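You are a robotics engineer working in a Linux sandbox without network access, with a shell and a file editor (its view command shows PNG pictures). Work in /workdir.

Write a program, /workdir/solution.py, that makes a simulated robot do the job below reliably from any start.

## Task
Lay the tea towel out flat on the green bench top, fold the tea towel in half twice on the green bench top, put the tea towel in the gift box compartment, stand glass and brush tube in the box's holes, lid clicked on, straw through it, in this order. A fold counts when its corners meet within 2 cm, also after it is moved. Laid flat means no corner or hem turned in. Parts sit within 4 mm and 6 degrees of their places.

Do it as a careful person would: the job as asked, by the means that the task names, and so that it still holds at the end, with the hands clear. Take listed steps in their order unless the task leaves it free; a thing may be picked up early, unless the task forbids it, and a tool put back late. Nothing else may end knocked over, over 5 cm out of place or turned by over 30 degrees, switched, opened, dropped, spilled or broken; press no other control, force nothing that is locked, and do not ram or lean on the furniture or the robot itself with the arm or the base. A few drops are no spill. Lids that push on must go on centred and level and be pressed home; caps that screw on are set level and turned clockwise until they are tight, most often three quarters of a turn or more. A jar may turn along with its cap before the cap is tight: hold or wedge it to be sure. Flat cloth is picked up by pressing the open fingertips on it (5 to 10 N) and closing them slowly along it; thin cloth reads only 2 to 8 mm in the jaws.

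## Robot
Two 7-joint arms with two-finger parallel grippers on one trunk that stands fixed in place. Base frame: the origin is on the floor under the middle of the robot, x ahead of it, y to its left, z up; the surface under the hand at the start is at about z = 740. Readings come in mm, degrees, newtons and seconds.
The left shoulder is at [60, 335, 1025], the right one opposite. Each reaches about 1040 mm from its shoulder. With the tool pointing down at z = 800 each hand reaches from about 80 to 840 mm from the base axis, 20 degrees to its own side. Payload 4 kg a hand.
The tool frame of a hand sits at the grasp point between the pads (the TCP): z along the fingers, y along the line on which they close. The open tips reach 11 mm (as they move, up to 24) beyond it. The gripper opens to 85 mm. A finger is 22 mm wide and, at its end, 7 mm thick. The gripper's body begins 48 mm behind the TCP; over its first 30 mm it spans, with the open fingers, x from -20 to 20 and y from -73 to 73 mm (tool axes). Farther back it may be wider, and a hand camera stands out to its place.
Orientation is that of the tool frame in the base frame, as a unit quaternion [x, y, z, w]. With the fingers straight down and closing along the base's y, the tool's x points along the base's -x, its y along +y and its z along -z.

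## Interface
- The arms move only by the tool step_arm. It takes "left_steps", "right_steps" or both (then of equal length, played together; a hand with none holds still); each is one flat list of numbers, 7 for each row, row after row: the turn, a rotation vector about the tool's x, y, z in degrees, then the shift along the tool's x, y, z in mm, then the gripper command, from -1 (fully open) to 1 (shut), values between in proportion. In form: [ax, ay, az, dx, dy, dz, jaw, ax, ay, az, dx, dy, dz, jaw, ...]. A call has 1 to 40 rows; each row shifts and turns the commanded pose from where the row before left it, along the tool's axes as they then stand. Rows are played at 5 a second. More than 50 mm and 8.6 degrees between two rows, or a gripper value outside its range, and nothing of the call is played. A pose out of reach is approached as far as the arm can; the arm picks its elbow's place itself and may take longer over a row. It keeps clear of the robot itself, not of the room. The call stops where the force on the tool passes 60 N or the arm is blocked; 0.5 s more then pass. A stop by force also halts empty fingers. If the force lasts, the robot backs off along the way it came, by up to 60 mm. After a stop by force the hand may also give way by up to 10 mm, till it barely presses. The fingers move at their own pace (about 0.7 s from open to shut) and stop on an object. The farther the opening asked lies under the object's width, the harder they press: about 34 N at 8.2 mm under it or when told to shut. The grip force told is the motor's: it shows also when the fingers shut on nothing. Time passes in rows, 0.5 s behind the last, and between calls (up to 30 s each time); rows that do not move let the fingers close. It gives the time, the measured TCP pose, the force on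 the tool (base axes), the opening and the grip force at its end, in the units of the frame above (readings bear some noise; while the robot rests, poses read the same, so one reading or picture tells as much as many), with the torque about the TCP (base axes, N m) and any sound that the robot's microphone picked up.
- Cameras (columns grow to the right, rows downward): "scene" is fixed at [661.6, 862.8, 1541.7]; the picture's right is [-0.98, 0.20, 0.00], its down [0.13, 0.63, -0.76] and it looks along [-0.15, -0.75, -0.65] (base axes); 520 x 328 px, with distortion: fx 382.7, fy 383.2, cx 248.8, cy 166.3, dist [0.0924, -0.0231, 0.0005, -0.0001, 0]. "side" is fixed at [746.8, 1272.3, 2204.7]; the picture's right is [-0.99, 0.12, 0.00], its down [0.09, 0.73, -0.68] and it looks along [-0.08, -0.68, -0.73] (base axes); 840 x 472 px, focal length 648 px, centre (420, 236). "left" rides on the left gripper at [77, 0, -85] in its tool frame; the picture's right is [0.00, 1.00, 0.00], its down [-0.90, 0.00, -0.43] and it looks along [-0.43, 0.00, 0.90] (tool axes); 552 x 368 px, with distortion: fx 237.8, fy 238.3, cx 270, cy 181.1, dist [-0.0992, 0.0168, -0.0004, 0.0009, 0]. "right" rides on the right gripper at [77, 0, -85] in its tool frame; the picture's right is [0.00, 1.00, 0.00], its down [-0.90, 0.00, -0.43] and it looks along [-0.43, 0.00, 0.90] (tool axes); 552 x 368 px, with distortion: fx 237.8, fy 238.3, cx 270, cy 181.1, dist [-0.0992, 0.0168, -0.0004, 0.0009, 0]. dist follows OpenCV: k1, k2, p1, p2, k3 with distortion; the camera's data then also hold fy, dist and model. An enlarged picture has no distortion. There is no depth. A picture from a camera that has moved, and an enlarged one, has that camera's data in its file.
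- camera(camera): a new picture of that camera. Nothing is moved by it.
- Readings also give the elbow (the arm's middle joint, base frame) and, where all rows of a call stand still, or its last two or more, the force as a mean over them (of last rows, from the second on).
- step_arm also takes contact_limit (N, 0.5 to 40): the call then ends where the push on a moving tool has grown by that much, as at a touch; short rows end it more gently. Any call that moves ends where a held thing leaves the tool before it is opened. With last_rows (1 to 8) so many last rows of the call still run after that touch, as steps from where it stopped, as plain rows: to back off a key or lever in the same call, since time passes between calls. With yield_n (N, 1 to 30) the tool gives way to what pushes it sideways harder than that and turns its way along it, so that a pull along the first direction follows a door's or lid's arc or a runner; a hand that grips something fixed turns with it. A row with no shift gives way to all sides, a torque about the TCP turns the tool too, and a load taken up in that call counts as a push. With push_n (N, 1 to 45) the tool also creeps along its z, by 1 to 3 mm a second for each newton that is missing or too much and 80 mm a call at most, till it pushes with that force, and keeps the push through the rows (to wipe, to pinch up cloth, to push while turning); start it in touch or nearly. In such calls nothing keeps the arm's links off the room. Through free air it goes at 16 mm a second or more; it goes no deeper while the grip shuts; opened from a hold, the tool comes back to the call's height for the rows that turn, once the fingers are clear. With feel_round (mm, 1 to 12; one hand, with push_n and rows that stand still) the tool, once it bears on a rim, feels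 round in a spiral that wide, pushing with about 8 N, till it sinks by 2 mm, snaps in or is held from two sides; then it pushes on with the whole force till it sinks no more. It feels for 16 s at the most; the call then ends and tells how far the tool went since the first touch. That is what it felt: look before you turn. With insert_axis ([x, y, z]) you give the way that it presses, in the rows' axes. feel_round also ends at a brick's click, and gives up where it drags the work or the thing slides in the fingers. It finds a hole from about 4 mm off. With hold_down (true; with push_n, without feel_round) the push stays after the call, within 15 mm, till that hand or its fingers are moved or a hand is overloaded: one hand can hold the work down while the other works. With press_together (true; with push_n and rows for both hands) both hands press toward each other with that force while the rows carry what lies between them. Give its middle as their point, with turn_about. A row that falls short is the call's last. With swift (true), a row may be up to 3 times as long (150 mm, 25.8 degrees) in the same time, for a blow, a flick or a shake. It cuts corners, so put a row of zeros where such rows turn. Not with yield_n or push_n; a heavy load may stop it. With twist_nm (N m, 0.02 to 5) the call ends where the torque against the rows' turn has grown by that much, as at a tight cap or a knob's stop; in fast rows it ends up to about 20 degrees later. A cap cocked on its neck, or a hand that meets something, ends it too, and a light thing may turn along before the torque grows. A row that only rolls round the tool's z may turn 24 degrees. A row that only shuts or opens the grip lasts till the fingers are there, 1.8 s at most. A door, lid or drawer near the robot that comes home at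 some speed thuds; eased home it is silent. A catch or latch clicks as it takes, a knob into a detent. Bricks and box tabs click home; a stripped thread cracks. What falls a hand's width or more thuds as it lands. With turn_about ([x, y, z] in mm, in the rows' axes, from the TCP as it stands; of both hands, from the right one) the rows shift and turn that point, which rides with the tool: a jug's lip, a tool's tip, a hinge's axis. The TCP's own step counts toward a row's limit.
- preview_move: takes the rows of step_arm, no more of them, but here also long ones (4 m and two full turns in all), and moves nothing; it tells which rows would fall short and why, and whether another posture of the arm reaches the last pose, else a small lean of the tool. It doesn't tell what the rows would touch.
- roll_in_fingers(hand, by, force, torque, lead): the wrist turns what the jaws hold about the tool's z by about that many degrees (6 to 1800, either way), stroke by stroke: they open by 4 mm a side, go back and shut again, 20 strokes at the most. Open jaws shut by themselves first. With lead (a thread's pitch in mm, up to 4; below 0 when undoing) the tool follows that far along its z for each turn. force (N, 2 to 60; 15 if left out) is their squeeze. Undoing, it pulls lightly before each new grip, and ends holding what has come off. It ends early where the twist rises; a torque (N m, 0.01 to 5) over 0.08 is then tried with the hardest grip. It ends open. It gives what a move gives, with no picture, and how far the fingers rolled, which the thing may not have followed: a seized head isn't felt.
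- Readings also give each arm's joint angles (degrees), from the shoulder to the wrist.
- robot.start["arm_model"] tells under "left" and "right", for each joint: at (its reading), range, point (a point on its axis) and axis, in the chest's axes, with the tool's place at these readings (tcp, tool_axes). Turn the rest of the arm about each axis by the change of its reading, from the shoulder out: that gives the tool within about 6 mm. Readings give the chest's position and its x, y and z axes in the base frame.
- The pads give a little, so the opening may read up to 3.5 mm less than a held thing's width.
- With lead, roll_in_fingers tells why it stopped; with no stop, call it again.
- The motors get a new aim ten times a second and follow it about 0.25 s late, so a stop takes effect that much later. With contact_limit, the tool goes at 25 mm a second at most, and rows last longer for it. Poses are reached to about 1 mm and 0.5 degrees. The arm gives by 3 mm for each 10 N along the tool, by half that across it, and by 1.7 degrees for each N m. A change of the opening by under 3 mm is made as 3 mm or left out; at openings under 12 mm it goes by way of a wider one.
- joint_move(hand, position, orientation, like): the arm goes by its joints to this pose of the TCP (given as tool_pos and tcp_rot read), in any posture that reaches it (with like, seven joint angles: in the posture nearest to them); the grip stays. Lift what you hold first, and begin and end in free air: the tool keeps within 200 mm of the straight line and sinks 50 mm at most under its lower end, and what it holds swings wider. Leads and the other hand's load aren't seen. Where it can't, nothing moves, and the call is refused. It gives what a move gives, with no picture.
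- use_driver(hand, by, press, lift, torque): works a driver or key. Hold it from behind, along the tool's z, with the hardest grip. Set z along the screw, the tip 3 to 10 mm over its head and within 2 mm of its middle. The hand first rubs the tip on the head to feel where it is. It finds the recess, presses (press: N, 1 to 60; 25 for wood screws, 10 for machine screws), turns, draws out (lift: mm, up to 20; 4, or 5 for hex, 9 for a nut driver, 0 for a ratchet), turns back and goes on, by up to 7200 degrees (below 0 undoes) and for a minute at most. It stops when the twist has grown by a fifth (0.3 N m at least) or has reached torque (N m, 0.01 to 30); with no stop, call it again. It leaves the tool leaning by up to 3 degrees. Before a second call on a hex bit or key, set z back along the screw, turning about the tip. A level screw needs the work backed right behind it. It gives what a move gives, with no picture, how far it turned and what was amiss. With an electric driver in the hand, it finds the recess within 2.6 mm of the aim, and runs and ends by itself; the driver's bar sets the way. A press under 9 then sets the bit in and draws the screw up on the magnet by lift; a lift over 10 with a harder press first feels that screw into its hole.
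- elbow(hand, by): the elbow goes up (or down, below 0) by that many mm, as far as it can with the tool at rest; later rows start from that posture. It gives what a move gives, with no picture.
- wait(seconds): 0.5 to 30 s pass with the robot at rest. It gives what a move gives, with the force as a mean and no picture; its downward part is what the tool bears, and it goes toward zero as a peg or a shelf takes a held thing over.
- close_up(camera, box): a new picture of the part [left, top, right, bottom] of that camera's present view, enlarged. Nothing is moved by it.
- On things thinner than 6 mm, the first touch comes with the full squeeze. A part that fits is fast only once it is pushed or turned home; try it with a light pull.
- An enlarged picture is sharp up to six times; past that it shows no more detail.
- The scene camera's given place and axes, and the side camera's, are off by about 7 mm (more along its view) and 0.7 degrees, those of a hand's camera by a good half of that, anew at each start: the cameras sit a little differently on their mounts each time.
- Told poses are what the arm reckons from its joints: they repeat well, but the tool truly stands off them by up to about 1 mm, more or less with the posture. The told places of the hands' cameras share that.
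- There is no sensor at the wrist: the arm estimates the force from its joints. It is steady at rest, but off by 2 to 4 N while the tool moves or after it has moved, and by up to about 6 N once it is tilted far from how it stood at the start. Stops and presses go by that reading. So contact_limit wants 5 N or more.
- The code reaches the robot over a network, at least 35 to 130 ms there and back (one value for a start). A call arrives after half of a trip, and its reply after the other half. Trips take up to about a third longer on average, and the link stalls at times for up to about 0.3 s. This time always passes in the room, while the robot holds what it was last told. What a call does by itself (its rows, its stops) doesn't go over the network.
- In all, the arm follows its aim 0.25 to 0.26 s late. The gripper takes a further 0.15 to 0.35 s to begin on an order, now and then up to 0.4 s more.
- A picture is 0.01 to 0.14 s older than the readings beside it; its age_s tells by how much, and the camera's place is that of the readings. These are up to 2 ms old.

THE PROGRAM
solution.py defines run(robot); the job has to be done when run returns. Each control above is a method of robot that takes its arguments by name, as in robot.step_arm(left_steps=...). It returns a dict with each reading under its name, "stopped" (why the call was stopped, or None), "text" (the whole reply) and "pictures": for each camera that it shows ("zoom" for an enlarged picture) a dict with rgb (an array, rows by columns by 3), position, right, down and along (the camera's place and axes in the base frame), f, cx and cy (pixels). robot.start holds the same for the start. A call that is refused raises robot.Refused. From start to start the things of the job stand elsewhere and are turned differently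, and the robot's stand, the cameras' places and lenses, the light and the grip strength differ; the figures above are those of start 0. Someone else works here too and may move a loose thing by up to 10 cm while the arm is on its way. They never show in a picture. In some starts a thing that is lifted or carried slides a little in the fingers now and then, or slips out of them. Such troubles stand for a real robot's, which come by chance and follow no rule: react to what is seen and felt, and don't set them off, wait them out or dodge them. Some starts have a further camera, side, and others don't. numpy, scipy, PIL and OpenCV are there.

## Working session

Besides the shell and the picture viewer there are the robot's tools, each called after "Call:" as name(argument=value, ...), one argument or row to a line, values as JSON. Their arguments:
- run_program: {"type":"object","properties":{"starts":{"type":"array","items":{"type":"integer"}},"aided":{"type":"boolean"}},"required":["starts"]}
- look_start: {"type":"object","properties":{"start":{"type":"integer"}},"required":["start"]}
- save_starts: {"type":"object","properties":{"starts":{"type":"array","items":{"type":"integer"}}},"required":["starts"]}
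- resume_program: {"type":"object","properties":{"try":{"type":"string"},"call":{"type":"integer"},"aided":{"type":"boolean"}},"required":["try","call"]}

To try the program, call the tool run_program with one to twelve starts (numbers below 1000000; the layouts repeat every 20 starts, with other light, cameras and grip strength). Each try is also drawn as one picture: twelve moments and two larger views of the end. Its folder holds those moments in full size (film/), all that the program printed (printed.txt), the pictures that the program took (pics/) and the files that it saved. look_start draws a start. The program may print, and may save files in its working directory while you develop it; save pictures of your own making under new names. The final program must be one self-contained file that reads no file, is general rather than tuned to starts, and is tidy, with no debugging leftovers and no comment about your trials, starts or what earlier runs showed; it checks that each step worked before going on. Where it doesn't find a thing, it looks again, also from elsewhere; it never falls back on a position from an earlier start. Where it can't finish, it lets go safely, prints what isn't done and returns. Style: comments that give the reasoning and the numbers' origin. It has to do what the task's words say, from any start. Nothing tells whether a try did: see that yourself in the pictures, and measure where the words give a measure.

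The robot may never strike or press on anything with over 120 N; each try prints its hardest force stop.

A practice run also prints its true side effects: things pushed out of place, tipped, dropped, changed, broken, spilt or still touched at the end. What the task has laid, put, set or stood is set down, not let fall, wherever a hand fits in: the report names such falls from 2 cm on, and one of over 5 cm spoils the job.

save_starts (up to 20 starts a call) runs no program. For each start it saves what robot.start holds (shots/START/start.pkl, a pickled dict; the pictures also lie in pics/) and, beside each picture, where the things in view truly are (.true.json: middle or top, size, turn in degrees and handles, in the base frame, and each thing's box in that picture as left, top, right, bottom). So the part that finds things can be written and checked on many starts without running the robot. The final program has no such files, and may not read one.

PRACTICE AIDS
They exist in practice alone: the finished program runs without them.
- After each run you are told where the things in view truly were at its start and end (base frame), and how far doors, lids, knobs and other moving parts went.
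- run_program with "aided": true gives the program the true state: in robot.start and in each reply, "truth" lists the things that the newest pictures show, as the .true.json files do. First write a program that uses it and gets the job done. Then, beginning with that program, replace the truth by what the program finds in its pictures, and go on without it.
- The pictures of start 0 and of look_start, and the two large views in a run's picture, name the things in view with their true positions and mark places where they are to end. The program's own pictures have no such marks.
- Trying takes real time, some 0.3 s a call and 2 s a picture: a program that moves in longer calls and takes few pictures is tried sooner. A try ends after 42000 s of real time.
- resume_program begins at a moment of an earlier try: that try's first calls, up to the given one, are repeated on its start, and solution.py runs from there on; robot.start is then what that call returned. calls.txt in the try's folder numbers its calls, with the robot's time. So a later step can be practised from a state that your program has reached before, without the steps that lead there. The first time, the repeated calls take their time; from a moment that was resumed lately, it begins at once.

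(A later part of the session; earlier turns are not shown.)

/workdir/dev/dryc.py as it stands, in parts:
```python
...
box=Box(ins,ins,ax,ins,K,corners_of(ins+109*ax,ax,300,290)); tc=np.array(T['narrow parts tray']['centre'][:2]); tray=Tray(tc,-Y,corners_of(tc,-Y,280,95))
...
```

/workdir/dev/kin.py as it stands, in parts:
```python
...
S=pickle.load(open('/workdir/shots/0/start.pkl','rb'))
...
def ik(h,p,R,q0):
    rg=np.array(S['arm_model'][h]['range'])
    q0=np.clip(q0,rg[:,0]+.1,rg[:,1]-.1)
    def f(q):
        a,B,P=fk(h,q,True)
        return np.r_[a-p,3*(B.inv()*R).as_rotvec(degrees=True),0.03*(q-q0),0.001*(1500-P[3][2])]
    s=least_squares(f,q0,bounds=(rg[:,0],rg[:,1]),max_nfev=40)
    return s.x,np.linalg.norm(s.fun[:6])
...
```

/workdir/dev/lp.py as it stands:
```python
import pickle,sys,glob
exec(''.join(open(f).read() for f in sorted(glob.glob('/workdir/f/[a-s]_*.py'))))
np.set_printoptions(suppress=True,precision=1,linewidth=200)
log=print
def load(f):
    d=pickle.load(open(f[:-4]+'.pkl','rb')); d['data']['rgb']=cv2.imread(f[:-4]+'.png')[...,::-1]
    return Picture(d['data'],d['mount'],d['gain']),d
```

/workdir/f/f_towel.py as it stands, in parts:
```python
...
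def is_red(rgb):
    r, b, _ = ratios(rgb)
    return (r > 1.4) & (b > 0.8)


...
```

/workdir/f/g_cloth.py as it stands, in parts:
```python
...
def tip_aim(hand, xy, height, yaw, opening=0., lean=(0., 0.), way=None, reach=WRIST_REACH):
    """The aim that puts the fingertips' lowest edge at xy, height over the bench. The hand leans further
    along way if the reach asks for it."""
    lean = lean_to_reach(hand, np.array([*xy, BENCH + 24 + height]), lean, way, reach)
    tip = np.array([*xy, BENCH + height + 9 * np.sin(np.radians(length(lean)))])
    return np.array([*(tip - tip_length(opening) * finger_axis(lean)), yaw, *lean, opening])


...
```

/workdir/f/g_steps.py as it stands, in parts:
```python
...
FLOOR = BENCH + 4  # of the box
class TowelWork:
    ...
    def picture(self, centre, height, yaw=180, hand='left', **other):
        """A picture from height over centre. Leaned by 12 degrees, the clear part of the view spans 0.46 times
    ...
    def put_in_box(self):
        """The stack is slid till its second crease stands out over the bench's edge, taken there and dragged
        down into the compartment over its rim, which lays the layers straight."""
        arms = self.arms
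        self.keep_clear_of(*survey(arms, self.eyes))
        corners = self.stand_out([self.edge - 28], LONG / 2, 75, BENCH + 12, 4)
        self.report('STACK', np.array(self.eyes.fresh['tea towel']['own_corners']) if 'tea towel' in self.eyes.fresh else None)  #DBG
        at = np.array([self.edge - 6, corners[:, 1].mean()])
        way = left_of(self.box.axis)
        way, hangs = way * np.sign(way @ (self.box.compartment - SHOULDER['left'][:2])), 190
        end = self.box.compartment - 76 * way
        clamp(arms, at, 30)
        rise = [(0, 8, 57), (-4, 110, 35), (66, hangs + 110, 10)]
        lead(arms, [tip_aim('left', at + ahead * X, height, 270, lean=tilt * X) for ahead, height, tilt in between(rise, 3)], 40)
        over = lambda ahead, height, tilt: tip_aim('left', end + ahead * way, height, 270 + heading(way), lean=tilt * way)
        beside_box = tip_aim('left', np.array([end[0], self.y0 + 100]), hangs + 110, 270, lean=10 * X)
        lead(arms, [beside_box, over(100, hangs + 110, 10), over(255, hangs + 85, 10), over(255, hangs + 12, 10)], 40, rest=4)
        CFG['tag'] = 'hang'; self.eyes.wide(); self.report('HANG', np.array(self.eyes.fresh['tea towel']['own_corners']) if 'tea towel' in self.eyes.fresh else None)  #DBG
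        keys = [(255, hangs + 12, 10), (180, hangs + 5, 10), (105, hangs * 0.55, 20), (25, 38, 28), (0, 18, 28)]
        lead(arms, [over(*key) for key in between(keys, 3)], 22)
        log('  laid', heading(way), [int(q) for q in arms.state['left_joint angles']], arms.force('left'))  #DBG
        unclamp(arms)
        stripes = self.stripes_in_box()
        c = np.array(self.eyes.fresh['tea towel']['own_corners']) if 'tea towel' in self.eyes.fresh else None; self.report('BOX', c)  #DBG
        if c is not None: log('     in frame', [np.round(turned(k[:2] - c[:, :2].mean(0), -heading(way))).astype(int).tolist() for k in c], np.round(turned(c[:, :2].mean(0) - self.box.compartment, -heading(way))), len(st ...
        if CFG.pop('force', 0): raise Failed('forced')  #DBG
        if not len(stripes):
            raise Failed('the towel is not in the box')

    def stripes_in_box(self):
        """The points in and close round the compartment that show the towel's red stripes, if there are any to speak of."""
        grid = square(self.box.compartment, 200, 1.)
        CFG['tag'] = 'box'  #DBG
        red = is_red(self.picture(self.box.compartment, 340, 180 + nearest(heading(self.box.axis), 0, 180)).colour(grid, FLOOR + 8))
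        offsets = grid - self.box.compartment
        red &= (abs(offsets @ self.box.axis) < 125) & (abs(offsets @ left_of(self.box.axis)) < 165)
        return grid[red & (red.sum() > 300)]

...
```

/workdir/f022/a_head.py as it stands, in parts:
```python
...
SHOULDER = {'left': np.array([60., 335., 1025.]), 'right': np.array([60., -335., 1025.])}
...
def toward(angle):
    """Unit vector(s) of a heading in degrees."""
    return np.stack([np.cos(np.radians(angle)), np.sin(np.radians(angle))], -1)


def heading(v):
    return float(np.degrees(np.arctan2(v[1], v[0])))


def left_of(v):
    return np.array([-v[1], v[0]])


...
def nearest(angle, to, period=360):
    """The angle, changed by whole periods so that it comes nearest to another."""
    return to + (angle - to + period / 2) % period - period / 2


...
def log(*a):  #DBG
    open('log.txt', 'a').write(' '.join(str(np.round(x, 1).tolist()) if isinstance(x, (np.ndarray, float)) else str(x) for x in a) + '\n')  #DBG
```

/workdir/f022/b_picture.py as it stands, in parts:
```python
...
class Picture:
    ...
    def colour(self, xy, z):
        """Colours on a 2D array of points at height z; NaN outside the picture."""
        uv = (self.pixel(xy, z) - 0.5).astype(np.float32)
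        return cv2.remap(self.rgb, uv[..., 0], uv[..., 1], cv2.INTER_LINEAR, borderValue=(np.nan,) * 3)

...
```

```bash
cd /workdir && cat f/d_eyes.py f/e_scene.py f/f_towel.py f/t_full.py f/build.sh
```

```text
# ---------------------------------------------------------------- finding things
# Pictures are balanced so that the bench has this colour; the classes are then told by the ratios
# red/green and blue/green: bench 0.75 and 0.91, insert 1.2 and 0.74, lid 1.42 and 0.68, tray 0.68 and 1.55.

BENCH_COLOUR = np.array([78., 104., 95.])


def ratios(rgb):
    green = np.maximum(rgb[..., 1], 1)
    return rgb[..., 0] / green, rgb[..., 2] / green, green


def is_green(rgb):
    r, b, g = ratios(rgb)
    return (r < 0.86) & (b < 1.15) & (g > 25)


def is_white(rgb):
    r, b, g = ratios(rgb)
    return (abs(r - 1) < 0.12) & (abs(b - 1) < 0.13) & (g > 95)


def is_brown(rgb):
    r, b, g = ratios(rgb)
    return (r > 1.08) & (r < 1.33) & (b < 0.85) & (g > 55)


def is_orange(rgb):
    r, b, g = ratios(rgb)
    return (r > 1.28) & (b < 0.82) & (g > 35)


def is_blue(rgb):
    r, b, g = ratios(rgb)
    return (b > 1.25) & (r < 0.85) & (g > 25)


def is_dark(rgb):
    return np.nan_to_num(rgb.max(-1), nan=255) < 55


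def is_dark_line(rgb):
    grey = np.nan_to_num(rgb.mean(-1), nan=80)
    return np.tanh(cv2.morphologyEx(grey, cv2.MORPH_BLACKHAT, np.ones((9, 9))) / 25)


def square(centre, half, step):
    """A 2D array of points round centre; rows run along -x and columns along -y, as seen from above."""
    span = np.arange(half, -half - 0.01, -step)
    return np.stack(np.meshgrid(span, span, indexing='ij'), -1) + centre


def blobs(mask, grid):
    """The points of each connected patch, the largest first."""
    count, labels, stats, _ = cv2.connectedComponentsWithStats(mask.astype(np.uint8))
    return [grid[labels == i] for i in 1 + np.argsort(-stats[1:, cv2.CC_STAT_AREA])[:8]]


def rectangle(points):
    """Centre, long axis, length and width of the smallest rectangle round the points."""
    centre, (a, b), angle = cv2.minAreaRect(points.astype(np.float32))
    return np.array(centre), toward(angle if a >= b else angle + 90), max(a, b), min(a, b)


# A round feature: its height and radius (as triangulated from the hand cameras), the width of its
# line if it shows as one, its colour class, and the radii between which that class holds and fails.
Round = namedtuple('Round', 'name z radius line colour holds fails')
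BIG_HOLE = Round("the glass's hole", 770, 29.5, 0, is_brown, (31, 34), (0, 18))
SMALL_HOLE = Round("the tube's hole", 770, 11.5, 0, is_brown, (13, 20), (0, 10))
GLASS = Round('the glass', 857, 25.45, 1.8, is_dark_line, (24.6, 26), (20, 23))
TUBE = Round('the brush tube', 857, 10.5, 0, is_white, (0, 9), (13, 18))
LID = Round('the lid', 762, 27.5, 0, is_orange, (8, 25), (30, 35))
STRAW = Round('the straw', 900, 3.15, 0, is_dark, (0, 2.4), (3.4, 6))

Sight = namedtuple('Sight', 'xy z pixels')


def find_round(picture, thing, near, search, z=None, share=0.5):
    """Looks for a round feature within search mm of near, first by its colours and then by its edge.
    Gives its centre at the expected height, and the height that its apparent size tells; or None."""
    z = thing.z if z is None else z
    step = float(np.clip(thing.radius / 8, 0.4, 0.6 if thing.line else 1.5))
    outer = max(thing.holds[1], thing.fails[1])
    grid = square(near, search + outer, step)
    radii = np.linalg.norm(square(0, step * np.ceil(outer / step), step), axis=-1)
    holds, fails = [(radii >= low) & (radii <= high) for low, high in (thing.holds, thing.fails)]
    match = cv2.filter2D(thing.colour(picture.colour(grid, z)).astype(np.float32), -1,
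                         holds / holds.sum() - fails / fails.sum(), borderType=cv2.BORDER_CONSTANT)
    match[np.linalg.norm(grid - near, axis=-1) > search] = 0
    for _ in range(3):
        guess = grid.reshape(-1, 2)[match.argmax()]
        if match.max() < 0.15:
            break
        centre, seen, radius, points = picture.circle(guess, z, thing.radius, min(5, thing.radius * 0.6), thing.line)
        if CFG.get('verbose'): log('    round', thing.name, 'match', round(float(match.max()), 2), guess, centre, 'seen', round(seen, 2), 'r', round(radius, 2))  #DBG
        if seen >= share and abs(radius - thing.radius) < 0.6 + 0.03 * thing.radius:
            above = picture.position[2]
            return Sight(centre, above - (above - z) * thing.radius / radius, picture.pixel(points, z))
        match[np.linalg.norm(grid - guess, axis=-1) < 6] = 0
    return None


class Eyes:
    """The hand cameras, with their mounts and colour balance as learnt."""

    def __init__(self, arms):
        self.arms = arms
        self.mount = {hand: np.zeros(6) for hand in HANDS}
        self.gain = {hand: np.ones(3) for hand in HANDS}
        self.truth = {}  #DBG

    def _picture(self, hand, reply):
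        data = next(iter(reply['pictures'].values()))
        rgb = data['rgb'][::3, ::3].astype(float)
        bench = rgb[is_green(rgb * self.gain[hand]) & (rgb[..., 1] > 45)]
        if len(bench) > rgb[..., 0].size / 10:
            self.gain[hand] = BENCH_COLOUR / np.median(bench, axis=0)
        NSHOT[0] += 1; self.truth.update({t['name']: t for t in reply.get('truth', [])}); self.fresh = {t['name']: t for t in reply.get('truth', [])}  #DBG
        tag = CFG.pop('tag', ''); cv2.imwrite(f's{NSHOT[0]:02d}_{tag}.png', data['rgb'][..., ::-1])  #DBG
        pickle.dump(dict(data={k: v for k, v in data.items() if k != 'rgb'}, mount=self.mount[hand], gain=self.gain[hand], truth=self.fresh, hand=hand, aim=self.arms.aim, t=self.arms.state['time_s']), open(f's{NSHOT[0]:02d}_{tag}.pkl', 'wb'))  #DBG
        return Picture(data, self.mount[hand], self.gain[hand])

    def wide(self, hand='left'):
        return self._picture(hand, self.arms.robot.camera(camera=hand))

    def ahead(self, hand='left'):
        """An enlarged picture of the part of the view that lies clear of the fingers."""
        return self._picture(hand, self.arms.robot.close_up(camera=hand, box=[85, 0, 465, 226]))

    def close(self, xy, z, half, hand='left'):
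        """An enlarged picture that shows about half mm all round a point."""
        rotation = self.arms.rotation(hand)
        c, s = toward(CAMERA_TILT)
        axes = rotation.apply([[0, 1, 0], [-c, 0, -s], [-s, 0, c]])
        x, y, depth = axes @ (np.array([*xy, z]) - self.arms.position(hand) - rotation.apply(CAMERA))
        scale = 238 / max(depth, 30)  # the focal length in pixels, near enough to frame the picture
        size = int(np.clip(half * scale, 46, 183))
        u, v = int(np.clip(276 + x * scale, size, 551 - size)), int(np.clip(184 + y * scale, size, 367 - size))
        return self._picture(hand, self.arms.robot.close_up(camera=hand, box=[u - size, v - size, u + size, v + size]))

    def calibrate(self, hand, tray):
        """A camera sits up to 8 mm off its told place. Three views of the parts in the tray, from
        different sides and heights, agree only with the true mount."""
        things, sights = (LID, TUBE, GLASS), []
        for yaw, height in ((90, 1090), (170, 1120), (250, 1075)):
            self.arms.move(**{hand: view_aim(tray + [20, 0], height, yaw if hand == 'left' else -yaw, tilt=14)})
            CFG['tag'] = 'calib'  #DBG
            picture = self.close(tray, 810, 175, hand)
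            bare = {key: value for key, value in picture.data.items() if key != 'rgb'}
            sights += [(k, bare, sight) for k, thing in enumerate(things)
                       if (sight := find_round(picture, thing, tray, 160))]

        def misses(p):
            return [np.linalg.norm(Picture(bare, p[:6]).place(sight.pixels, things[k].z) - p[6 + 2 * k:8 + 2 * k], axis=1)
                    - things[k].radius for k, bare, sight in sights]

        first = {k: sight.xy for k, _, sight in sights}
        while len(sights) >= 6:
            # The priors are the stated spreads (4 mm, 0.4 degrees) against 0.5 mm for an edge point.
            fit = least_squares(lambda p: np.concatenate([p[:3] / 4, p[3:6] / 0.4, *misses(p)]),
                                np.r_[np.zeros(6), np.ravel([first.get(k, tray) for k in range(3)])], loss='soft_l1', f_scale=0.6)
            errors = [np.sqrt(np.mean(miss ** 2)) for miss in misses(fit.x)]
            log('calib', hand, fit.x[:6].round(2).tolist(), len(sights), 'worst', round(max(errors), 2), [(fit.x[6 + 2 * k:8 + 2 * k] - self.truth[n]['centre'][:2]).round(1).tolist() for k, n in enumerate(('dark gift lid', 'green brush tube', 'gift glass')) if n in self.truth])  #DBG
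            if max(errors) < 0.8:
                self.mount[hand] = fit.x[:6]
                return True
            del sights[np.argmax(errors)]  # such as one that the picture's border cut
        return False


# ---------------------------------------------------------------- box and tray

# big and small are the holes; axis points from the insert into the compartment.
Box = namedtuple('Box', 'big small axis insert compartment corners')
Tray = namedtuple('Tray', 'centre axis corners')
BOX_RIM = BENCH + 40
PARKED = [400, -430, 1080, -150, 0, 0, 85]  # the right hand, out of the left one's way and view
LOOKOUTS = ((520, 80), (480, -100), (600, 200))


def corners_of(centre, axis, long, wide):
    return np.array([centre + a * long / 2 * axis + b * wide / 2 * left_of(axis) for a in (-1, 1) for b in (-1, 1)])


def box_in(eyes, picture):
    """The box, told by its brown insert (280 x 70) and the two holes in it, 80 mm apart; or None."""
    grid = square(np.array([560., 50.]), 480, 2)
    for points in blobs(is_brown(picture.colour(grid, BIG_HOLE.z)), grid):
        middle, along, long, wide = rectangle(points)
        if not (200 < long < 320 and 45 < wide < 110):
            continue
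        CFG['tag'] = 'insert'  #DBG
        closer = eyes.close(middle, BIG_HOLE.z, 165)
        big = find_round(closer, BIG_HOLE, middle, 130)
        small = big and find_round(closer, SMALL_HOLE, big.xy + 80 * np.sign((middle - big.xy) @ along) * along, 20)
        if small:
            along = unit(small.xy - big.xy)
            insert = small.xy + 15.5 * along
            sides = [picture.colour(square(insert + 100 * sign * left_of(along), 30, 3), BENCH + 10) for sign in (1, -1)]
            axis = left_of(along) * (1 if is_white(sides[0]).mean() > is_white(sides[1]).mean() else -1)
            # The box is 300 x 290; its middle lies 109 mm and the compartment's 145 mm from the holes' line.
            return Box(big.xy, small.xy, axis, insert, insert + 145 * axis, corners_of(insert + 109 * axis, axis, 300, 290))
    return None


def tray_in(picture):
    """The blue tray (280 x 95), its axis pointing away from the lid's end, else to the right; or None."""
    grid = square(np.array([500., 0.]), 400, 2)
    blue = cv2.morphologyEx(is_blue(picture.colour(grid, BENCH + 10)).astype(np.uint8), cv2.MORPH_CLOSE, np.ones((9, 9)))
    for points in blobs(blue, grid):
        centre, axis, long, wide = rectangle(points)
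        if 240 < long < 330 and 75 < wide < 130:
            lid = [is_orange(picture.colour(square(centre + s * 100 * axis, 20, 2), LID.z)).mean() for s in (1, -1)]
            axis = axis * (np.sign(lid[1] - lid[0]) if max(lid) > 0.3 else -np.sign(axis[1]))
            return Tray(centre, axis, corners_of(centre, axis, 280, 95))
    return None


def survey(arms, eyes):
    """Finds box and tray from high above, from further places if need be."""
    box = tray = None
    for place in LOOKOUTS:
        arms.move(left=view_aim(place, 1280, 165), right=PARKED)
        CFG['tag'] = 'survey'  #DBG
        picture = eyes.wide()
        box, tray = box or box_in(eyes, picture), tray or tray_in(picture)
        if box and tray:
            log('survey box', box.compartment, heading(box.axis), 'tray', tray.centre, heading(tray.axis), 'true', [(eyes.truth[n].get('top') or eyes.truth[n]['centre'])[:2] + [eyes.truth[n]['yaw']] for n in ('gift box compartment', 'narrow parts tray') if n in eyes.truth])  #DBG
            return box, tray
    raise Failed('the %s was not found' % ('tray' if box else 'gift box'))


# ---------------------------------------------------------------- seeing the towel
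# The towel is white with red stripes, a double one along each long hem and a single one along each
# short hem. Its size is as measured when it lies flat.

LONG, SHORT = 435., 290.
CLOTH_TOP = BENCH + 3


def is_cloth(rgb):
    return (ratios(rgb)[0] > 0.87) & (rgb[..., 0] > 85)


def is_red(rgb):
    r, b, _ = ratios(rgb)
    return (r > 1.4) & (b > 0.8)


def bench_edge(picture):
    """The x of the bench's near edge to the left of the robot, where dark floor turns into green; or None."""
    grid = square(np.array([270., 660.]), 130, 0.5)[::-1]
    colours = picture.colour(grid, BENCH)
    green = is_green(colours) & (colours[..., 1] > 0.75 * BENCH_COLOUR[1])
    floor = ~green & (colours[..., 0] < 90)
    steps = cv2.blur(green.astype(np.float32), (1, 21), anchor=(0, 0)) * cv2.blur(floor.astype(np.float32), (1, 21), anchor=(0, 20))
    found = grid[steps.argmax(0), 0, 0][steps.max(0) > 0.7]
    return float(np.median(found)) if len(found) > 60 else None


class Towel:
    """The towel as one picture shows it: the bright patch with the most red in it, laid on a grid."""
    STEP = 1.5

    def __init__(self, picture, centre, nearest_x, box=None, z=CLOTH_TOP):
        self.grid = square(np.asarray(centre, float), 390, self.STEP)
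        colours = picture.colour(self.grid, z)
        bright = (is_cloth(colours) & (self.grid[..., 0] > nearest_x)).astype(np.uint8)
        if box:  # as white as the towel: blot out its foot and its rim
            both = np.vstack([box.corners, picture.place(picture.pixel(box.corners, BOX_RIM), z)])
            hull = cv2.convexHull(np.int32(self._index(both)[:, ::-1]))
            cv2.polylines(cv2.fillConvexPoly(bright, hull, 0), [hull], True, 0, 12)
        bright = cv2.morphologyEx(bright, cv2.MORPH_CLOSE, np.ones((3, 3)))
        count, labels = cv2.connectedComponents(bright)
        reds = np.bincount(labels[is_red(colours)], minlength=count + 1)[1:]
        self.seen = reds.max() * self.STEP ** 2 > 300
        if not self.seen:
            return
        border = max(cv2.findContours((labels == 1 + reds.argmax()).astype(np.uint8), cv2.RETR_EXTERNAL,
                                      cv2.CHAIN_APPROX_NONE)[0], key=len)
        self.cloth = cv2.fillPoly(np.zeros_like(bright), [border], 1) > 0
        self.white = self.cloth & (colours[..., 1] > 0.72 * np.nanmedian(colours[self.cloth][:, 1])) & (ratios(colours)[0] < 1.15)
        self.outline = self.grid[border[:, 0, 1], border[:, 0, 0]]
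        self.whole = not np.isnan(colours[cv2.dilate(self.cloth.astype(np.uint8), np.ones((7, 7))) > 0]).any()
        self.area = self.cloth.sum() * self.STEP ** 2
        self.centre, self.axis, self.long, self.wide = rectangle(self.outline)

    def _index(self, points):
        return np.round((self.grid[0, 0] - points) / self.STEP).astype(int)

    def _cloth_round(self, point, radius):
        points = self.grid[self.cloth]
        return points[np.linalg.norm(points - point, axis=1) < radius]

    def farthest(self, way):
        return self.outline[np.argmax(self.outline @ way)]

    def tongue(self, allowed):
        """The allowed point of the outline that is most likely a free corner: a sharp one, and best
        one at which the stripes cross. Gives it and the way it points."""
        disc = np.linalg.norm(square(0, 60, self.STEP), axis=-1) < 60
        share = cv2.filter2D(self.cloth.astype(np.float32), -1, disc / disc.sum(), borderType=cv2.BORDER_CONSTANT)
        blunt, tips = share[tuple(self._index(self.outline).T)] + ~allowed(self.outline), []
        for _ in range(6):
            tip = self.outline[blunt.argmin()]
            tips.append((blunt.min() - 0.1 * (330 < self.corner_patch(tip) < 650), *tip))
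            blunt[np.linalg.norm(self.outline - tip, axis=1) < 40] = 2
        self.tips = tips  #DBG
        tip = np.array(min(tips)[1:])
        return tip, self.pointing(tip)

    def pointing(self, tip):
        return unit(tip - self._cloth_round(tip, 60).mean(0))

    def corners(self, along):
        """For a rectangular outline whose length lies about along: the corners at its rear end, right and
        left, then those at its front end, left and right."""
        axis = self.axis * np.sign(self.axis @ along)
        return np.array([self.farthest(a * axis + b * left_of(axis)) for a, b in ((-1, -1), (-1, 1), (1, 1), (1, -1))])

    def corner_patch(self, corner):
        """The area of the white patch that the stripes cut off at a corner. It shrinks if the corner is
        turned in, and it is lost if the stripes do not cross there."""
        _, labels, stats, middles = cv2.connectedComponentsWithStats(self.white.astype(np.uint8), connectivity=4)
        areas = stats[:, cv2.CC_STAT_AREA] * self.STEP ** 2
        near = np.linalg.norm(middles[:, ::-1] - self._index(corner), axis=1) * self.STEP < 22
        return float(max(areas[near & (areas < 900)], default=0))


def prepare(arms, eyes):
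    """Finds box and tray and learns both cameras' mounts, once more if something was moved meanwhile."""
    box, tray = survey(arms, eyes)
    for hand in HANDS:
        for attempt in range(3):
            if attempt:
                box, tray = survey(arms, eyes)
            if hand == 'right':
                arms.move(left=[420, 450, 1080, 180, 0, 0, 85])
            if eyes.calibrate(hand, tray.centre):
                break
    arms.move(right=PARKED)
    return box, tray


def run(robot):
    try:
        arms = Arms(robot); eyes = Eyes(arms)
        box, tray = prepare(arms, eyes)
        k = int(abs(box.compartment[0] * 7 + tray.centre[1] * 3))
        CFG.update(tries=3, flap=26, force=k % 6 == 0); log(CFG)
        pack_towel(arms, eyes, box, tray)
        log('TOWEL DONE', arms.state['time_s'], 'real', round(time.time() - T0))
        stand_parts(arms, eyes)
        log('DONE', arms.state['time_s'], 'real', round(time.time() - T0))
    except Exception: log('LOST', traceback.format_exc())
#!/bin/bash
# usage: build.sh tail [python lines]
cd /workdir/f; (cat [a-s]_*.py $1.py; echo "$2") > ../solution.py; python3 -m py_compile ../solution.py
```

```bash
cd /workdir && cat f/h_rigid.py; cat dev/dryc.py dev/fake.py dev/kin.py
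```

```text
# ---------------------------------------------------------------- glass, tube, lid and straw
# The left hand takes every part leaned by CAMERA_TILT. That adds 130 mm to its reach, and its camera
# looks straight down on the part in the jaws and on the place ahead. In the tray the fingers point
# from the lid's end to the tube's, which keeps the hand's body off the tall straw. The parts are
# round, so the hand may turn about the vertical on the way.

# top: the feature on its top; tall and wide: its size; home: its usual place along the tray. The
# jaws come with the opening gap and take it depth below its top, ahead mm beyond the TCP. Its foot
# is carried at the height travels, enters the feature place and comes to rest at the height rests.
Part = namedtuple('Part', 'top tall wide home gap depth ahead travels place rests')
GLASS_STANDING = GLASS._replace(z=FLOOR + 112)
LID_ON = LID._replace(z=GLASS_STANDING.z + 9)
GLASS_PART = Part(GLASS, 112, 56, -18, 80, 30, 0, 820, BIG_HOLE, FLOOR)  # taken under its shoulder
TUBE_PART = Part(TUBE, 112, 21, 108, 42, 16, 0, 915, SMALL_HOLE, FLOOR)  # travels over the straw
LID_PART = Part(LID, 17, 55, -100, 68, 6, 15.5, 885, GLASS_STANDING, GLASS_STANDING.z - 8)  # by the pads' ends
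STRAW_PART = Part(STRAW, 155, 8, 52, 30, 7, 0, 893, LID_ON, FLOOR + 5)  # little of it stands out of the lid


def leaned(point, way, opening=KEEP):
    return np.array([*point, 180 + heading(way), *(CAMERA_TILT * way), opening])


def way_at(xy):
    """The way for the fingers to point at a place in the box: to the right as in the tray, which keeps the
    wrist from folding over the shoulder, and only as far outward as the reach at the straw's height asks."""
    outward = heading(xy - SHOULDER['left'][:2])
    for angle in np.linspace(min(outward, -80), outward, 20):
        if length([*xy, 1045] - WRIST_BACK * finger_axis(CAMERA_TILT * toward(angle)) - SHOULDER['left']) < 660:
            break
    return toward(angle)


def look_down(arms, eyes, thing, near, way):
    """Looks at a feature from close above; if it is not there, searches as far round as it may have been moved."""
    low = max(thing.z + 165, 1030)
    for height, reach in ((low, 45), (1130, 150), (low, 45), (1200, 220), (low, 45)):
        aim = view_aim(near - 12 * way, height, 180 + heading(way), opening=KEEP)
        arms.move(left=[arms.shifted('left', dz=max(0, 940 - arms.aim['left'][2])), np.r_[aim[:2], max(aim[2], 940), aim[3:]], aim])
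        CFG['tag'] = 'down'  #DBG
        sight = find_round(eyes.close(near, thing.z, reach + thing.radius), thing, near, reach)
        if sight and height == low:
            return sight
        near = sight.xy if sight else near
    raise Failed(thing.name + ' was not found')


def pick(arms, eyes, part, near, way):
    """Takes a part with the fingers pointing along way and lifts it straight out. Gives the aim it was taken at."""
    for _ in range(4):
        near = look_down(arms, eyes, part.top, near, way).xy
        grip = leaned([*near, part.top.z - part.depth] - part.ahead * finger_axis(CAMERA_TILT * way), way, part.gap)
        over = grip + [0, 0, part.depth + 32, 0, 0, 0, 0]
        arms.move(left=over, speed=30)
        CFG['tag'] = 'over'  #DBG
        sight = find_round(eyes.close(near, part.top.z, 20 + part.top.radius), part.top, near, 4, share=0.45)
        log('pick', part.top.name, near, sight and np.r_[sight.xy - near, sight.z], [t['centre'][:2] for n, t in eyes.fresh.items() if n.split()[-1] == part.top.name.split()[-1]])  #DBG
        if not sight or length(sight.xy - near) > 3:
            continue  # moved since the look
        if not arms.move(left=grip, speed=8, contact_limit=10, may_stop=True):
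            arms.move(left=arms.shifted('left', opening=0), rest=2)
            log('  grip', arms.opening('left'), arms.state['left_grasp_force'], arms.force('left'), [int(q) for q in arms.state['left_joint angles']])  #DBG
            if abs(arms.opening('left') - part.wide + 1) < 3.5:
                lift = part.travels - (part.top.z - part.tall)
                arms.move(left=[arms.shifted('left', dz=30), arms.shifted('left', dz=lift)], speed=[12, 35])
                return grip
        arms.move(left=[arms.shifted('left', opening=part.gap), over], speed=20)
    raise Failed(part.top.name + ' could not be gripped')


def foot_in_hand(arms, eyes, part):
    """Where the middle of the held part's foot is, from the TCP."""
    if arms.opening('left') < part.wide - 6:
        raise Failed(part.top.name + ' slipped out of the fingers')
    tcp = arms.position('left')
    top = tcp + part.ahead * finger_axis(arms.aim['left'][4:6]) + [0, 0, part.depth]
    CFG['tag'] = 'hand'  #DBG
    if part is STRAW_PART: eyes.close(top[:2], top[2], 40); log('  straw', [(np.array(t['centre']) - top + [0, 0, part.tall / 2], t['tilt']) for n, t in eyes.fresh.items() if n.split()[-1] == 'straw'])  #DBG
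    if part is not STRAW_PART:  # its dark bore does not show between the dark fingers
        picture = eyes.close(top[:2], top[2], 22 + part.top.radius)
        for z in top[2] - np.array([0, 5, 10, 16]):
            sight = find_round(picture, part.top, top[:2], 12, z, share=0.4)
            if sight:
                true_z = z if part is TUBE_PART else sight.z  # the cap is too small to tell its distance
                seen = np.array([*picture.place(picture.pixel(sight.xy, z), true_z), true_z])
                log('  in hand', seen - top, 'w', arms.opening('left'), [(np.round(np.array(t['centre']) - top + [0, 0, part.tall / 2], 1).tolist(), t['tilt']) for n, t in eyes.fresh.items() if n.split()[-1] == part.top.name.split()[-1]])  #DBG
                # This look is good to 3 mm and the grip to 1 mm: so it counts only if the part has slid.
                top = seen if length(seen - top) > 4 else top
                break
        else: log('  in hand: not seen')  #DBG
    return top - [0, 0, part.tall] - tcp


def lower(arms, z, foot):
    """Lowers the held part until it touches or its foot is at height z; gives the foot's height."""
    arms.move(left=arms.shifted('left', dz=z - foot[2] - arms.aim['left'][2]), speed=5, contact_limit=8, may_stop=True)
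    log('  lowered', arms.position('left') + foot, 'to', z, arms.force('left'))  #DBG
    return arms.position('left')[2] + foot[2]


def set_in(arms, eyes, part, near):
    """Carries the held part to its place and lowers it in until it rests. Gives the place, or None if the
    part does not go in; it is then still held, at its travelling height."""
    place = part.place
    for attempt in range(3):
        way = way_at(near)
        height = part.travels + part.tall - part.depth
        for search in (25, 150):
            # From this far back the held part does not hide the place.
            arms.move(left=leaned([*(near - (42 + place.radius) * way), height], way), speed=35)
            CFG['tag'] = 'place'  #DBG
            sight = find_round(eyes.close(near, place.z, search + place.radius), place, near, search)
            if sight:
                break
            height += 50
        if not sight:
            return None
        log('set', part.top.name, sight.xy, 'moved', sight.xy - near, 'z', sight.z, [int(q) for q in arms.state['left_joint angles']])  #DBG
        moved, near = length(sight.xy - near), sight.xy
        if moved > 25:
            continue  # look at it squarely first
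        foot = foot_in_hand(arms, eyes, part)
        at = lambda z: leaned([*near, z] - foot, way)
        arms.move(left=[at(part.travels), at(place.z + 20)], speed=30)
        foot = foot_in_hand(arms, eyes, part)
        arms.move(left=at(place.z + 16), speed=10)
        entered = (place.z + part.rests) / 2
        if lower(arms, part.rests - 4, foot) > entered:
            down = arms.rotation('left').inv().apply([0, 0, -1]).tolist()
            arms.move(left=arms.shifted('left'), rest=2, push_n=10, feel_round=4 + 3 * attempt, insert_axis=down, may_stop=True)
            log('  felt', arms.position('left') + foot - [*near, 0], arms.force('left'))  #DBG
            if lower(arms, part.rests - 4, foot) > entered:
                arms.move(left=arms.shifted('left', dz=part.travels - place.z), speed=20)
                continue
        arms.move(left=[arms.shifted('left', opening=part.gap), arms.shifted('left', dz=part.depth + 45)], speed=15)
        return near
    return None


def stand(arms, eyes, part, tray, near):
    """Takes a part from the tray to its place, checks it there and gives where it stands."""
    grip = pick(arms, eyes, part, tray.centre + part.home * tray.axis, tray.axis)
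    lifted = arms.aim['left'].copy()
    place = set_in(arms, eyes, part, near)
    if place is None:
        arms.move(left=[lifted, np.r_[grip[:2], grip[2] + 40, lifted[3:]]], speed=30)
        arms.move(left=np.r_[grip[:6], 0], speed=5, contact_limit=8, may_stop=True)
        arms.move(left=[arms.shifted('left', opening=part.gap), arms.shifted('left', dz=120)], speed=20)
        raise Failed(part.top.name + ' did not go into its place and was put back')
    top = part.top._replace(z=part.rests + part.tall)
    if part is STRAW_PART:
        # Seen from aside, the straw's grey top stands against the orange lid, clear of the bore.
        arms.move(left=view_aim(place - 50 * way_at(place), top.z + 175, 180 + heading(way_at(place))))
        CFG['tag'] = 'straw'  #DBG
        orange = is_orange(eyes.close(place, top.z, 40).colour(square(place, 2, 0.5), top.z)).mean()
        log('CHECK straw', orange, [(t['centre'], t['tilt']) for n, t in eyes.fresh.items() if n.split()[-1] == 'straw'])  #DBG
        if orange > 0.7:
            raise Failed('the straw does not stand in the lid')
        return place
    sight = look_down(arms, eyes, top, place, way_at(place))
    log('CHECK', part.top.name, sight.xy - place, sight.z, [(t['centre'], t['tilt']) for n, t in eyes.fresh.items() if n.split()[-1] == part.top.name.split()[-1]])  #DBG
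    if part is not TUBE_PART and sight.z > top.z + 8:
        raise Failed(top.name + ' stands too high')
    return sight.xy


def snapped(arms):
    return 'snap' in arms.heard or 'click' in arms.heard


def press_lid(arms, eyes, xy):
    """Presses the lid with both fingertips, one on each side of its bore, until it clicks."""
    way = unit(xy - SHOULDER['left'][:2])
    lean = lean_to_reach('left', np.array([*xy, LID_ON.z + 50]), reach=650)
    # If the hand leans, the tips' lowest edges go on the lid's diameter, so that it is pressed level.
    sine = np.sin(np.radians(length(lean)))
    edge = tip_length(26) * finger_axis(lean) - (10 * np.array([*way, sine]) if sine > 0.02 else 0)
    at = lambda z: [*([*xy, z] - edge), 180 + heading(way), *lean, 26]
    arms.move(left=[at(LID_ON.z + 45), at(LID_ON.z + 14)], speed=25)
    arms.move(left=at(LID_ON.z - 5), speed=3, contact_limit=6, may_stop=True)
    log('  touch', arms.position('left') + edge - [*xy, 0], arms.force('left'), lean)  #DBG
    down = arms.rotation('left').inv().apply([0, 0, -1]).tolist()
    for force in (15, 25, 35, 45):
        if not snapped(arms):
            arms.move(left=arms.shifted('left'), rest=8, push_n=force, insert_axis=down, may_stop=True)
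            log('  press', force, arms.position('left') + edge - [*xy, 0], arms.force('left'))  #DBG
    arms.move(left=at(LID_ON.z + 50), speed=20)
    s = look_down(arms, eyes, LID_ON, xy, way_at(xy)); log('CHECK lid', s.xy - xy, s.z, eyes.fresh.get('dark gift lid', {}).get('foot_top_z'))  #DBG


def stand_parts(arms, eyes):
    arms.unwind('left')
    box, tray = survey(arms, eyes)
    glass = stand(arms, eyes, GLASS_PART, tray, box.big)
    stand(arms, eyes, TUBE_PART, tray, box.small)
    arms.heard = ''
    glass = stand(arms, eyes, LID_PART, tray, glass)
    for _ in range(2):
        if not snapped(arms):
            press_lid(arms, eyes, glass)
    log('LID', snapped(arms))  #DBG
    stand(arms, eyes, STRAW_PART, tray, glass)


"""dry run of the cloth steps: scripted towel shapes, IK reach check"""
import os,sys; os.makedirs('/tmp/dry',exist_ok=True); os.chdir('/tmp/dry')
exec(open('/workdir/dev/lp.py').read())
sys.path.insert(0,'/workdir/dev'); import fake
L=int(sys.argv[1]); R=fake.Fake(L); T=R.T; XE=T['green bench top']['top'][0]-405
if len(sys.argv)>2: log=lambda *a:None
K=np.array(T['gift box compartment']['top'][:2]); ax=unit(K-T['gift box']['centre'][:2]); ins=K-145*ax
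box=Box(ins,ins,ax,ins,K,corners_of(ins+109*ax,ax,300,290)); tc=np.array(T['narrow parts tray']['centre'][:2]); tray=Tray(tc,-Y,corners_of(tc,-Y,280,95))
survey=lambda a,e:(a.move(left=view_aim(LOOKOUTS[0],1280,165),right=PARKED),(box,tray))[1]
cnt={}
def shape(tag):
    n=cnt[tag]=cnt.get(tag,0)+1; y=work.y0+217 if tag!='edge' else 0
    if tag=='edge': return (900,900),0,10,10
    if tag=='state': return ((XE+180,450),30,250,120) if n==1 else ((XE+200,y),92,435,290)
    if tag=='tail':
        t=arms.tip('left')[:2]; return t-240*toward(55),55,480,70
    if tag=='diag': return (XE+140,y),90,400,150
    if tag=='fold1': return (XE+250,y),91,435,141
    if tag=='end': return ([XE+290,XE+237,XE+194,XE+122,XE+82][n-1],640),2,435 if n<4 else 217,141
    if tag in('far','f2over','hang'): return (XE+80,640),1,300,141
    if tag=='fold2': return (XE+122,640),1,217,141
    return K,heading(left_of(ax)),217,141
def close_up(camera,box):
    p,Rr=R.p[camera]; c,s=toward(25.5); A=Rr.apply([[0,1,0],[-c,0,-s],[-s,0,c]]); k=552/(box[2]-box[0])
    d=dict(position=p+Rr.apply(CAMERA),right=A[0],down=A[1],along=A[2],f=238*k,cx=(270-box[0])*k,cy=(181-box[1])*k)
    H=int((box[3]-box[1])*k); P=Picture(d).place(np.stack(np.meshgrid(np.arange(552)+.5,np.arange(H)+.5),-1),742)
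    m,a,l,w=shape(CFG.get('tag')); u,v=np.abs((P-m)@toward(a)),np.abs((P-m)@toward(a+90))
    im=np.where((P[...,0]>XE)[...,None],BENCH_COLOUR,[50,52,55]); on=(u<l/2)&(v<w/2); im[on]=200
    im[on&((abs(l/2-u-30)<3)|(abs(w/2-v-23)<4))]=[150,55,55]; d['rgb']=im.astype(np.uint8)
    return dict(pictures={'zoom':d})
R.close_up=close_up; R.camera=lambda camera:close_up(camera,[0,0,552,368]); R.st['stopped']=None; R.st['text']=''
CFG.update(flap=26)
arms=Arms(R); eyes=Eyes(arms); survey(arms,eyes); work=TowelWork(arms,eyes,box,tray)
c=work.lay_flat(); work.smooth(c); work.lay_again(c[1],c[2],-1); work.lay_again(c[0],c[3],1)
work.fold_again(work.fold_once(c)); work.put_in_box(); print('-- out'); work.lay_down(); work.take_out_of_box()
for h in HANDS:
    print('-- slip',h); take(arms,lambda m:{'right':hem_pinch(c[0],Y,-X,-90,0),'left':hem_pinch(c[3],-Y,-X,270,0)}); Line(arms).go([[XE-30,work.y0+217,217,90,380,0]],38); R.st[('left' if h=='right' else 'right')+'_gripper_width']=0; arms.state=dict(R.st); work.lay_down()
print('done',R.st['time_s'])
"""dry run: checks rows and reach with the kinematic model; truth is static"""
import sys, pickle, json, numpy as np
sys.path.insert(0,'/workdir/dev'); sys.path.insert(0,'/workdir')
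from kin import *
class Fake:
    class Refused(Exception): pass
    def __init__(s,i,things=None):
        s.start=pickle.load(open(f'/workdir/shots/{i}/start.pkl','rb')); T={}
        for c in s.start['pictures']:
            for t in json.load(open(f'/workdir/shots/{i}/pics/000_{c}.true.json'))['things']: T[t['name']]=t
        s.start['truth']=list(T.values()); s.T=T; s.st=dict(s.start)
        s.p={h:(np.array(s.st[h+'_tool_pos']),Rot.from_quat(s.st[h+'_tcp_rot'])) for h in('left','right')}
    def step_arm(s,**k):
        for h in s.p:
            if h+'_steps' in k:
                R_=np.reshape(k[h+'_steps'],(-1,7)); assert len(R_)<=40; p,R=s.p[h]; q=np.array(s.st[h+'_joint angles'])
                for i,r in enumerate(R_):
                    assert np.linalg.norm(r[:3])<=8.6 and np.linalg.norm(r[3:6])<=50,r
                    p=p+R.apply(r[3:6]); R=R*Rot.from_rotvec(r[:3],degrees=True)
                    if i%4==3 or i==len(R_)-1:
                        q,e=ik(h,p,R,q)
                        if e>2: print('unreachable',h,p.round(),e.round(),q.round())
                s.st[h+'_gripper_width']=max(3,(1-R_[-1][6])*42.5)
                s.p[h]=p,R; s.st[h+'_tool_pos']=p.round(1).tolist(); s.st[h+'_tcp_rot']=R.as_quat().tolist(); s.st[h+'_joint angles']=q.tolist()
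        s.st['time_s']+=len(R_)*.2+.6
        return dict(s.st)
    def camera(s,**k):
        s.T['tea towel']['own_corners']=s.seq.pop(0) if s.seq else s.T['tea towel']['own_corners']
        return dict(s.st)
    def close_up(s,**k): return dict(s.st)
import numpy as np, pickle
from scipy.spatial.transform import Rotation as Rot
from scipy.optimize import least_squares
S=pickle.load(open('/workdir/shots/0/start.pkl','rb'))
CH=np.array(S['chest position'])
def fk(h,q,pts=False):
    m=S['arm_model'][h]; R=np.eye(3); t=np.zeros(3); P=[]
    for a,p,ax,qi in zip(m['at'],m['point'],m['axis'],q):
        p=np.array(p); ax=np.array(ax)/np.linalg.norm(ax)
        P.append(R@p+t+CH)
        r=Rot.from_rotvec(ax*np.radians(qi-a)).as_matrix()
        t=t+R@(p-r@p); R=R@r
    out=R@np.array(m['tcp'])+t+CH, Rot.from_matrix(R@np.array(m['tool_axes']).T)
    return (*out,np.array(P)) if pts else out
def ik(h,p,R,q0):
    rg=np.array(S['arm_model'][h]['range'])
    q0=np.clip(q0,rg[:,0]+.1,rg[:,1]-.1)
    def f(q):
        a,B,P=fk(h,q,True)
        return np.r_[a-p,3*(B.inv()*R).as_rotvec(degrees=True),0.03*(q-q0),0.001*(1500-P[3][2])]
    s=least_squares(f,q0,bounds=(rg[:,0],rg[:,1]),max_nfev=40)
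    return s.x,np.linalg.norm(s.fun[:6])
if __name__=='__main__':
    for h,q,p in [('left',[-120.4,31.2,-139.6,92.1,48.3,35.0,154.1],[521.7,421.8,1447.3]),('right',[-45.9,89.2,-84.9,102.1,-44.6,45.0,128.4],[519.7,-100.5,1149.9])]:
        print(fk(h,q)[0],p)
    def orient(yaw,az=0,lean=0):
        a=np.radians(az)
        return Rot.from_rotvec(np.radians(lean)*np.array([np.sin(a),-np.cos(a),0]))*Rot.from_euler('z',yaw,degrees=True)*Rot.from_quat([0,1,0,0])
    def run(h,W):
        q=np.array(S['arm_model'][h]['at']); prev=np.r_[S[h+'_tool_pos'],0,0,0]
        for w in W:
            w=np.array(w,float)
            for k in np.linspace(0,1,9)[1:]:
                u=prev+(w-prev)*k; u[4]=w[4] if w[5] else prev[4]
                q,e=ik(h,u[:3],orient(*u[3:]),q)
            prev=w; print(h,w,'err %.1f'%e,q.round(),fk(h,q,True)[2][3].round())
    run('left',[[450,450,1000,180,0,25],[500,520,764,220,0,0],[400,330,1300,270,0,30],[430,800,790,270,0,0],[650,800,1020,270,0,0],[300,800,770,270,0,0],[550,680,764,270,0,0],[660,730,1060,270,0,0],[290,730,764,270,0,0],[290,600,764,270,0,0],[400,300,764,270,0,0]])
    run('right',[[400,100,1000,-90,90,20],[400,330,764,-90,90,25],[650,330,1020,-90,90,50],[300,330,770,-90,90,20],[660,325,1060,-90,90,50],[580,325,764,-90,90,35],[430,325,900,-90,90,35],[290,325,764,-90,90,35]])
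```

```bash
cd /workdir && sed -n '/def put_in_box/,$p' f022/g_steps.py; cat dev/lp.py; python3 - <<'E'
import json,numpy as np
for i in range(20):
    T={}
    for c in ('scene','left','right'):
        for t in json.load(open(f'/workdir/shots/{i}/pics/000_{c}.true.json'))['things']: T[t['name']]=t
    K=np.array(T['gift box compartment']['top'][:2]); ax=K-T['gift box']['centre'][:2]
    print(i,K.round(),round(np.degrees(np.arctan2(ax[1],ax[0]))),np.round(T['narrow parts tray']['centre'][:2]),T['narrow parts tray']['yaw'])
E
```

```text
    def put_in_box(self, stack):
        """The stack is slid round till its four corners stand out over the bench's edge, taken by them,
        which keeps them together, and dragged down into the compartment."""
        arms, edge = self.arms, self.edge
        slant = heading([LONG / 2, STRIP_WIDTH])  # of the diagonal against the long side
        along = stack.axis * np.sign(stack.axis[0])
        turn = 180 - slant - heading(along)
        slide(arms, {'left': [[*stack.centre, 190 - turn / 2], [edge + 165, CLAMP_Y, 190 + turn / 2]]}, 4)
        for attempt in range(4):
            stack = self.look((edge + (100 if attempt else 165), CLAMP_Y), 370, overhang=60, tag='stack')
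            if not stack.seen:
                raise Failed('the towel was not found')
            self.report('STACK', stack)  #DBG
            along = stack.axis * np.sign(stack.axis[0])
            corner = stack.corners(along)[0]
            if attempt and abs(corner[0] - edge + 32) < 7:
                break
            offset = 85 * along + 70 * left_of(along)
            goal = [edge - 34, CLAMP_Y] + turned(offset, -slant - heading(along))
            slide(arms, {'left': [[*(corner + offset), 180 + heading(along)], [*goal, 180 - slant]]}, 4)
        at = np.array([edge - 6, corner[1]])
        grip = turned(at - stack.centre, -heading(along))  # from the stack's middle, along and across it

        self.box = box = survey(arms, self.eyes)[0]
        # The stack can go in two ways round and either side up: the best has the fingers pointing outward.
        outward = heading(box.compartment - SHOULDER['left'][:2])
        lengthwise, side = min(((sign * left_of(box.axis), side) for sign in (1, -1) for side in (1, -1)),
                               key=lambda c: abs(nearest(heading(c[0]) + c[1] * slant, outward) - outward))
        way = turned(lengthwise, side * slant)
        yaw = nearest(heading(way), outward) + (270 if side > 0 else 90)
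        end = box.compartment + 22 * lengthwise + turned(grip * [1, side], heading(lengthwise))
        hangs = np.hypot(LONG / 2, STRIP_WIDTH) - 26
        log('  carry', 'grip', grip, 'way', heading(way), 'side', side, 'yaw', yaw, 'end', end)  #DBG
        clamp(arms, at, X)
        rise = [(0, 8, 57), (-4, 120, 35), (66, hangs + 90, 10)]
        lead(arms, [tip_aim('left', at + ahead * X, height, 270, lean=tilt * X) for ahead, height, tilt in between(rise, 3)], 40)
        over = lambda ahead, height, tilt: tip_aim('left', end + ahead * way, height, yaw, lean=tilt * way)
        lead(arms, [over(0, hangs + 110, 10), over(hangs + 45, hangs + 85, 10), over(hangs + 45, hangs + 10, 10)], 40, rest=3)
        keys = [(hangs + 45, hangs + 10, 10), (hangs - 20, hangs + 5, 10), (hangs * 0.55, hangs * 0.55, 22), (25, 38, 33), (0, 18, 33)]
        lead(arms, [over(*key) for key in between(keys, 3)], 22)
        log('  laid', [int(q) for q in arms.state['left_joint angles']], arms.force('left'))  #DBG
        unclamp(arms)
        self.box = None  #DBG
        self.report('BOX', self.look(box.compartment, 330, tag='box', z=752))  #DBG


import pickle,sys,glob
exec(''.join(open(f).read() for f in sorted(glob.glob('/workdir/f/[a-s]_*.py'))))
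np.set_printoptions(suppress=True,precision=1,linewidth=200)
log=print
def load(f):
    d=pickle.load(open(f[:-4]+'.pkl','rb')); d['data']['rgb']=cv2.imread(f[:-4]+'.png')[...,::-1]
    return Picture(d['data'],d['mount'],d['gain']),d
0 [529. -76.] -93 [297. -46.] -89.0
1 [624. -17.] 0 [313. -49.] -91.0
2 [649. 102.] 44 [304.  17.] -93.0
3 [601. 103.] 103 [291. -62.] -90.0
4 [653.  -5.] -71 [366. -64.] -91.0
5 [575. -30.] -92 [305. -52.] -94.0
6 [581.   8.] -63 [302. -43.] -89.0
7 [587. -70.] -82 [300. -52.] -91.0
8 [709.  21.] 11 [317. -77.] -89.0
9 [547.  77.] 93 [ 324. -114.] -90.0
10 [ 537. -181.] -93 [303. -51.] -88.0
11 [594.  78.] 114 [300. -96.] -88.0
12 [568. -44.] -72 [297. -91.] -88.0
13 [566.  19.] -104 [314.   7.] -88.0
14 [565.  40.] 114 [308. -62.] -84.0
15 [587. 130.] 92 [339. -82.] -90.0
16 [551. 123.] 87 [298. -84.] -93.0
17 [573. -38.] -81 [305. -79.] -86.0
18 [581. -46.] -69 [301. -44.] -87.0
19 [578.  47.] -87 [304.  26.] -93.0
```

```bash
cd /workdir && python3 - <<'E'
s=open('f/g_steps.py').read()
s=s.replace("""        way = left_of(self.box.axis)
        way, hangs = way * np.sign(way @ (self.box.compartment - SHOULDER['left'][:2])), 190
        end = self.box.compartment - 76 * way
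""","""        # It goes in either way round and either side up: the best has the fingers point away from the shoulder
        # and the wrist about in the middle of its range.
        outward = heading(self.box.compartment - SHOULDER['left'][:2])
        way, hangs = toward(nearest(heading(self.box.axis) + 90, outward, 180)), 190
        end, yaw = self.box.compartment - 76 * way, nearest(heading(way) + 90, outward + 180, 180)
""")
s=s.replace("""tip_aim('left', end + ahead * way, height, 270 + heading(way), lean=tilt * way)""","""tip_aim('left', end + ahead * way, height, yaw, lean=tilt * way)""")
s=s.replace("""        red = is_red(self.picture(self.box.compartment, 340, 180 + nearest(heading(self.box.axis), 0, 180)).colour(grid, FLOOR + 8))
""","""        yaw = 180 + heading(self.box.compartment - SHOULDER['left'][:2])
        red = is_red(self.picture(self.box.compartment, 400, yaw).colour(grid, FLOOR + 8))
""")
s=s.replace("log('  laid', heading(way),","log('  laid', heading(way), 'yaw', yaw,")
open('f/g_steps.py','w').write(s)
s=open('dev/fake.py').read()
s=s.replace("    def camera(s,**k):","""    def joint_move(s,hand,position,orientation,like):
        R=Rot.from_quat(orientation); q,e=ik(hand,np.array(position,float),R,np.array(S['arm_model'][hand]['at']))
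        s.p[hand]=np.array(position,float),R; s.st[hand+'_tool_pos']=list(position); s.st[hand+'_tcp_rot']=list(orientation); s.st[hand+'_joint angles']=q.tolist(); print('JOINT MOVE',hand,q.round())
        return dict(s.st)
    def camera(s,**k):""")
open('dev/fake.py','w').write(s)
E
time (for L in 0 6; do (python3 dev/dryc.py $L > /tmp/dry$L.txt 2>&1 &) ; done; sleep 1; while pgrep -f dryc.py >/dev/null; do sleep 2; done); grep -hE 'unreach|laid|JOINT|done|Error|UNW' /tmp/dry0.txt /tmp/dry6.txt
```

```text
  laid -3.1798301198642207 yaw 86.82016988013578 [27, 59, -53, 102, 90, 63, -32] [0. 0. 0.]
done 301.2000000000001
  UNWIND left [-92.37314321930616, -35.60777737961723, -74.7312870442306, 80.53066451361177, -46.152778499542116, 83.17456198816127, 23.40587825277782]
JOINT MOVE left [-4. 15. -4. 79.  1. 86. -0.]
  UNWOUND [-3.9870463634469573, 14.809537471449323, -4.208454367906537, 79.29672279156229, 1.0599301536940706, 85.92837656668914, -0.1333757482912526]
  laid 26.565051177078004 yaw 116.565051177078 [35, 55, -32, 88, 67, 60, -36] [0. 0. 0.]
done 298.8000000000001
real	0m11.107s
user	0m0.045s
sys	0m0.005s
```

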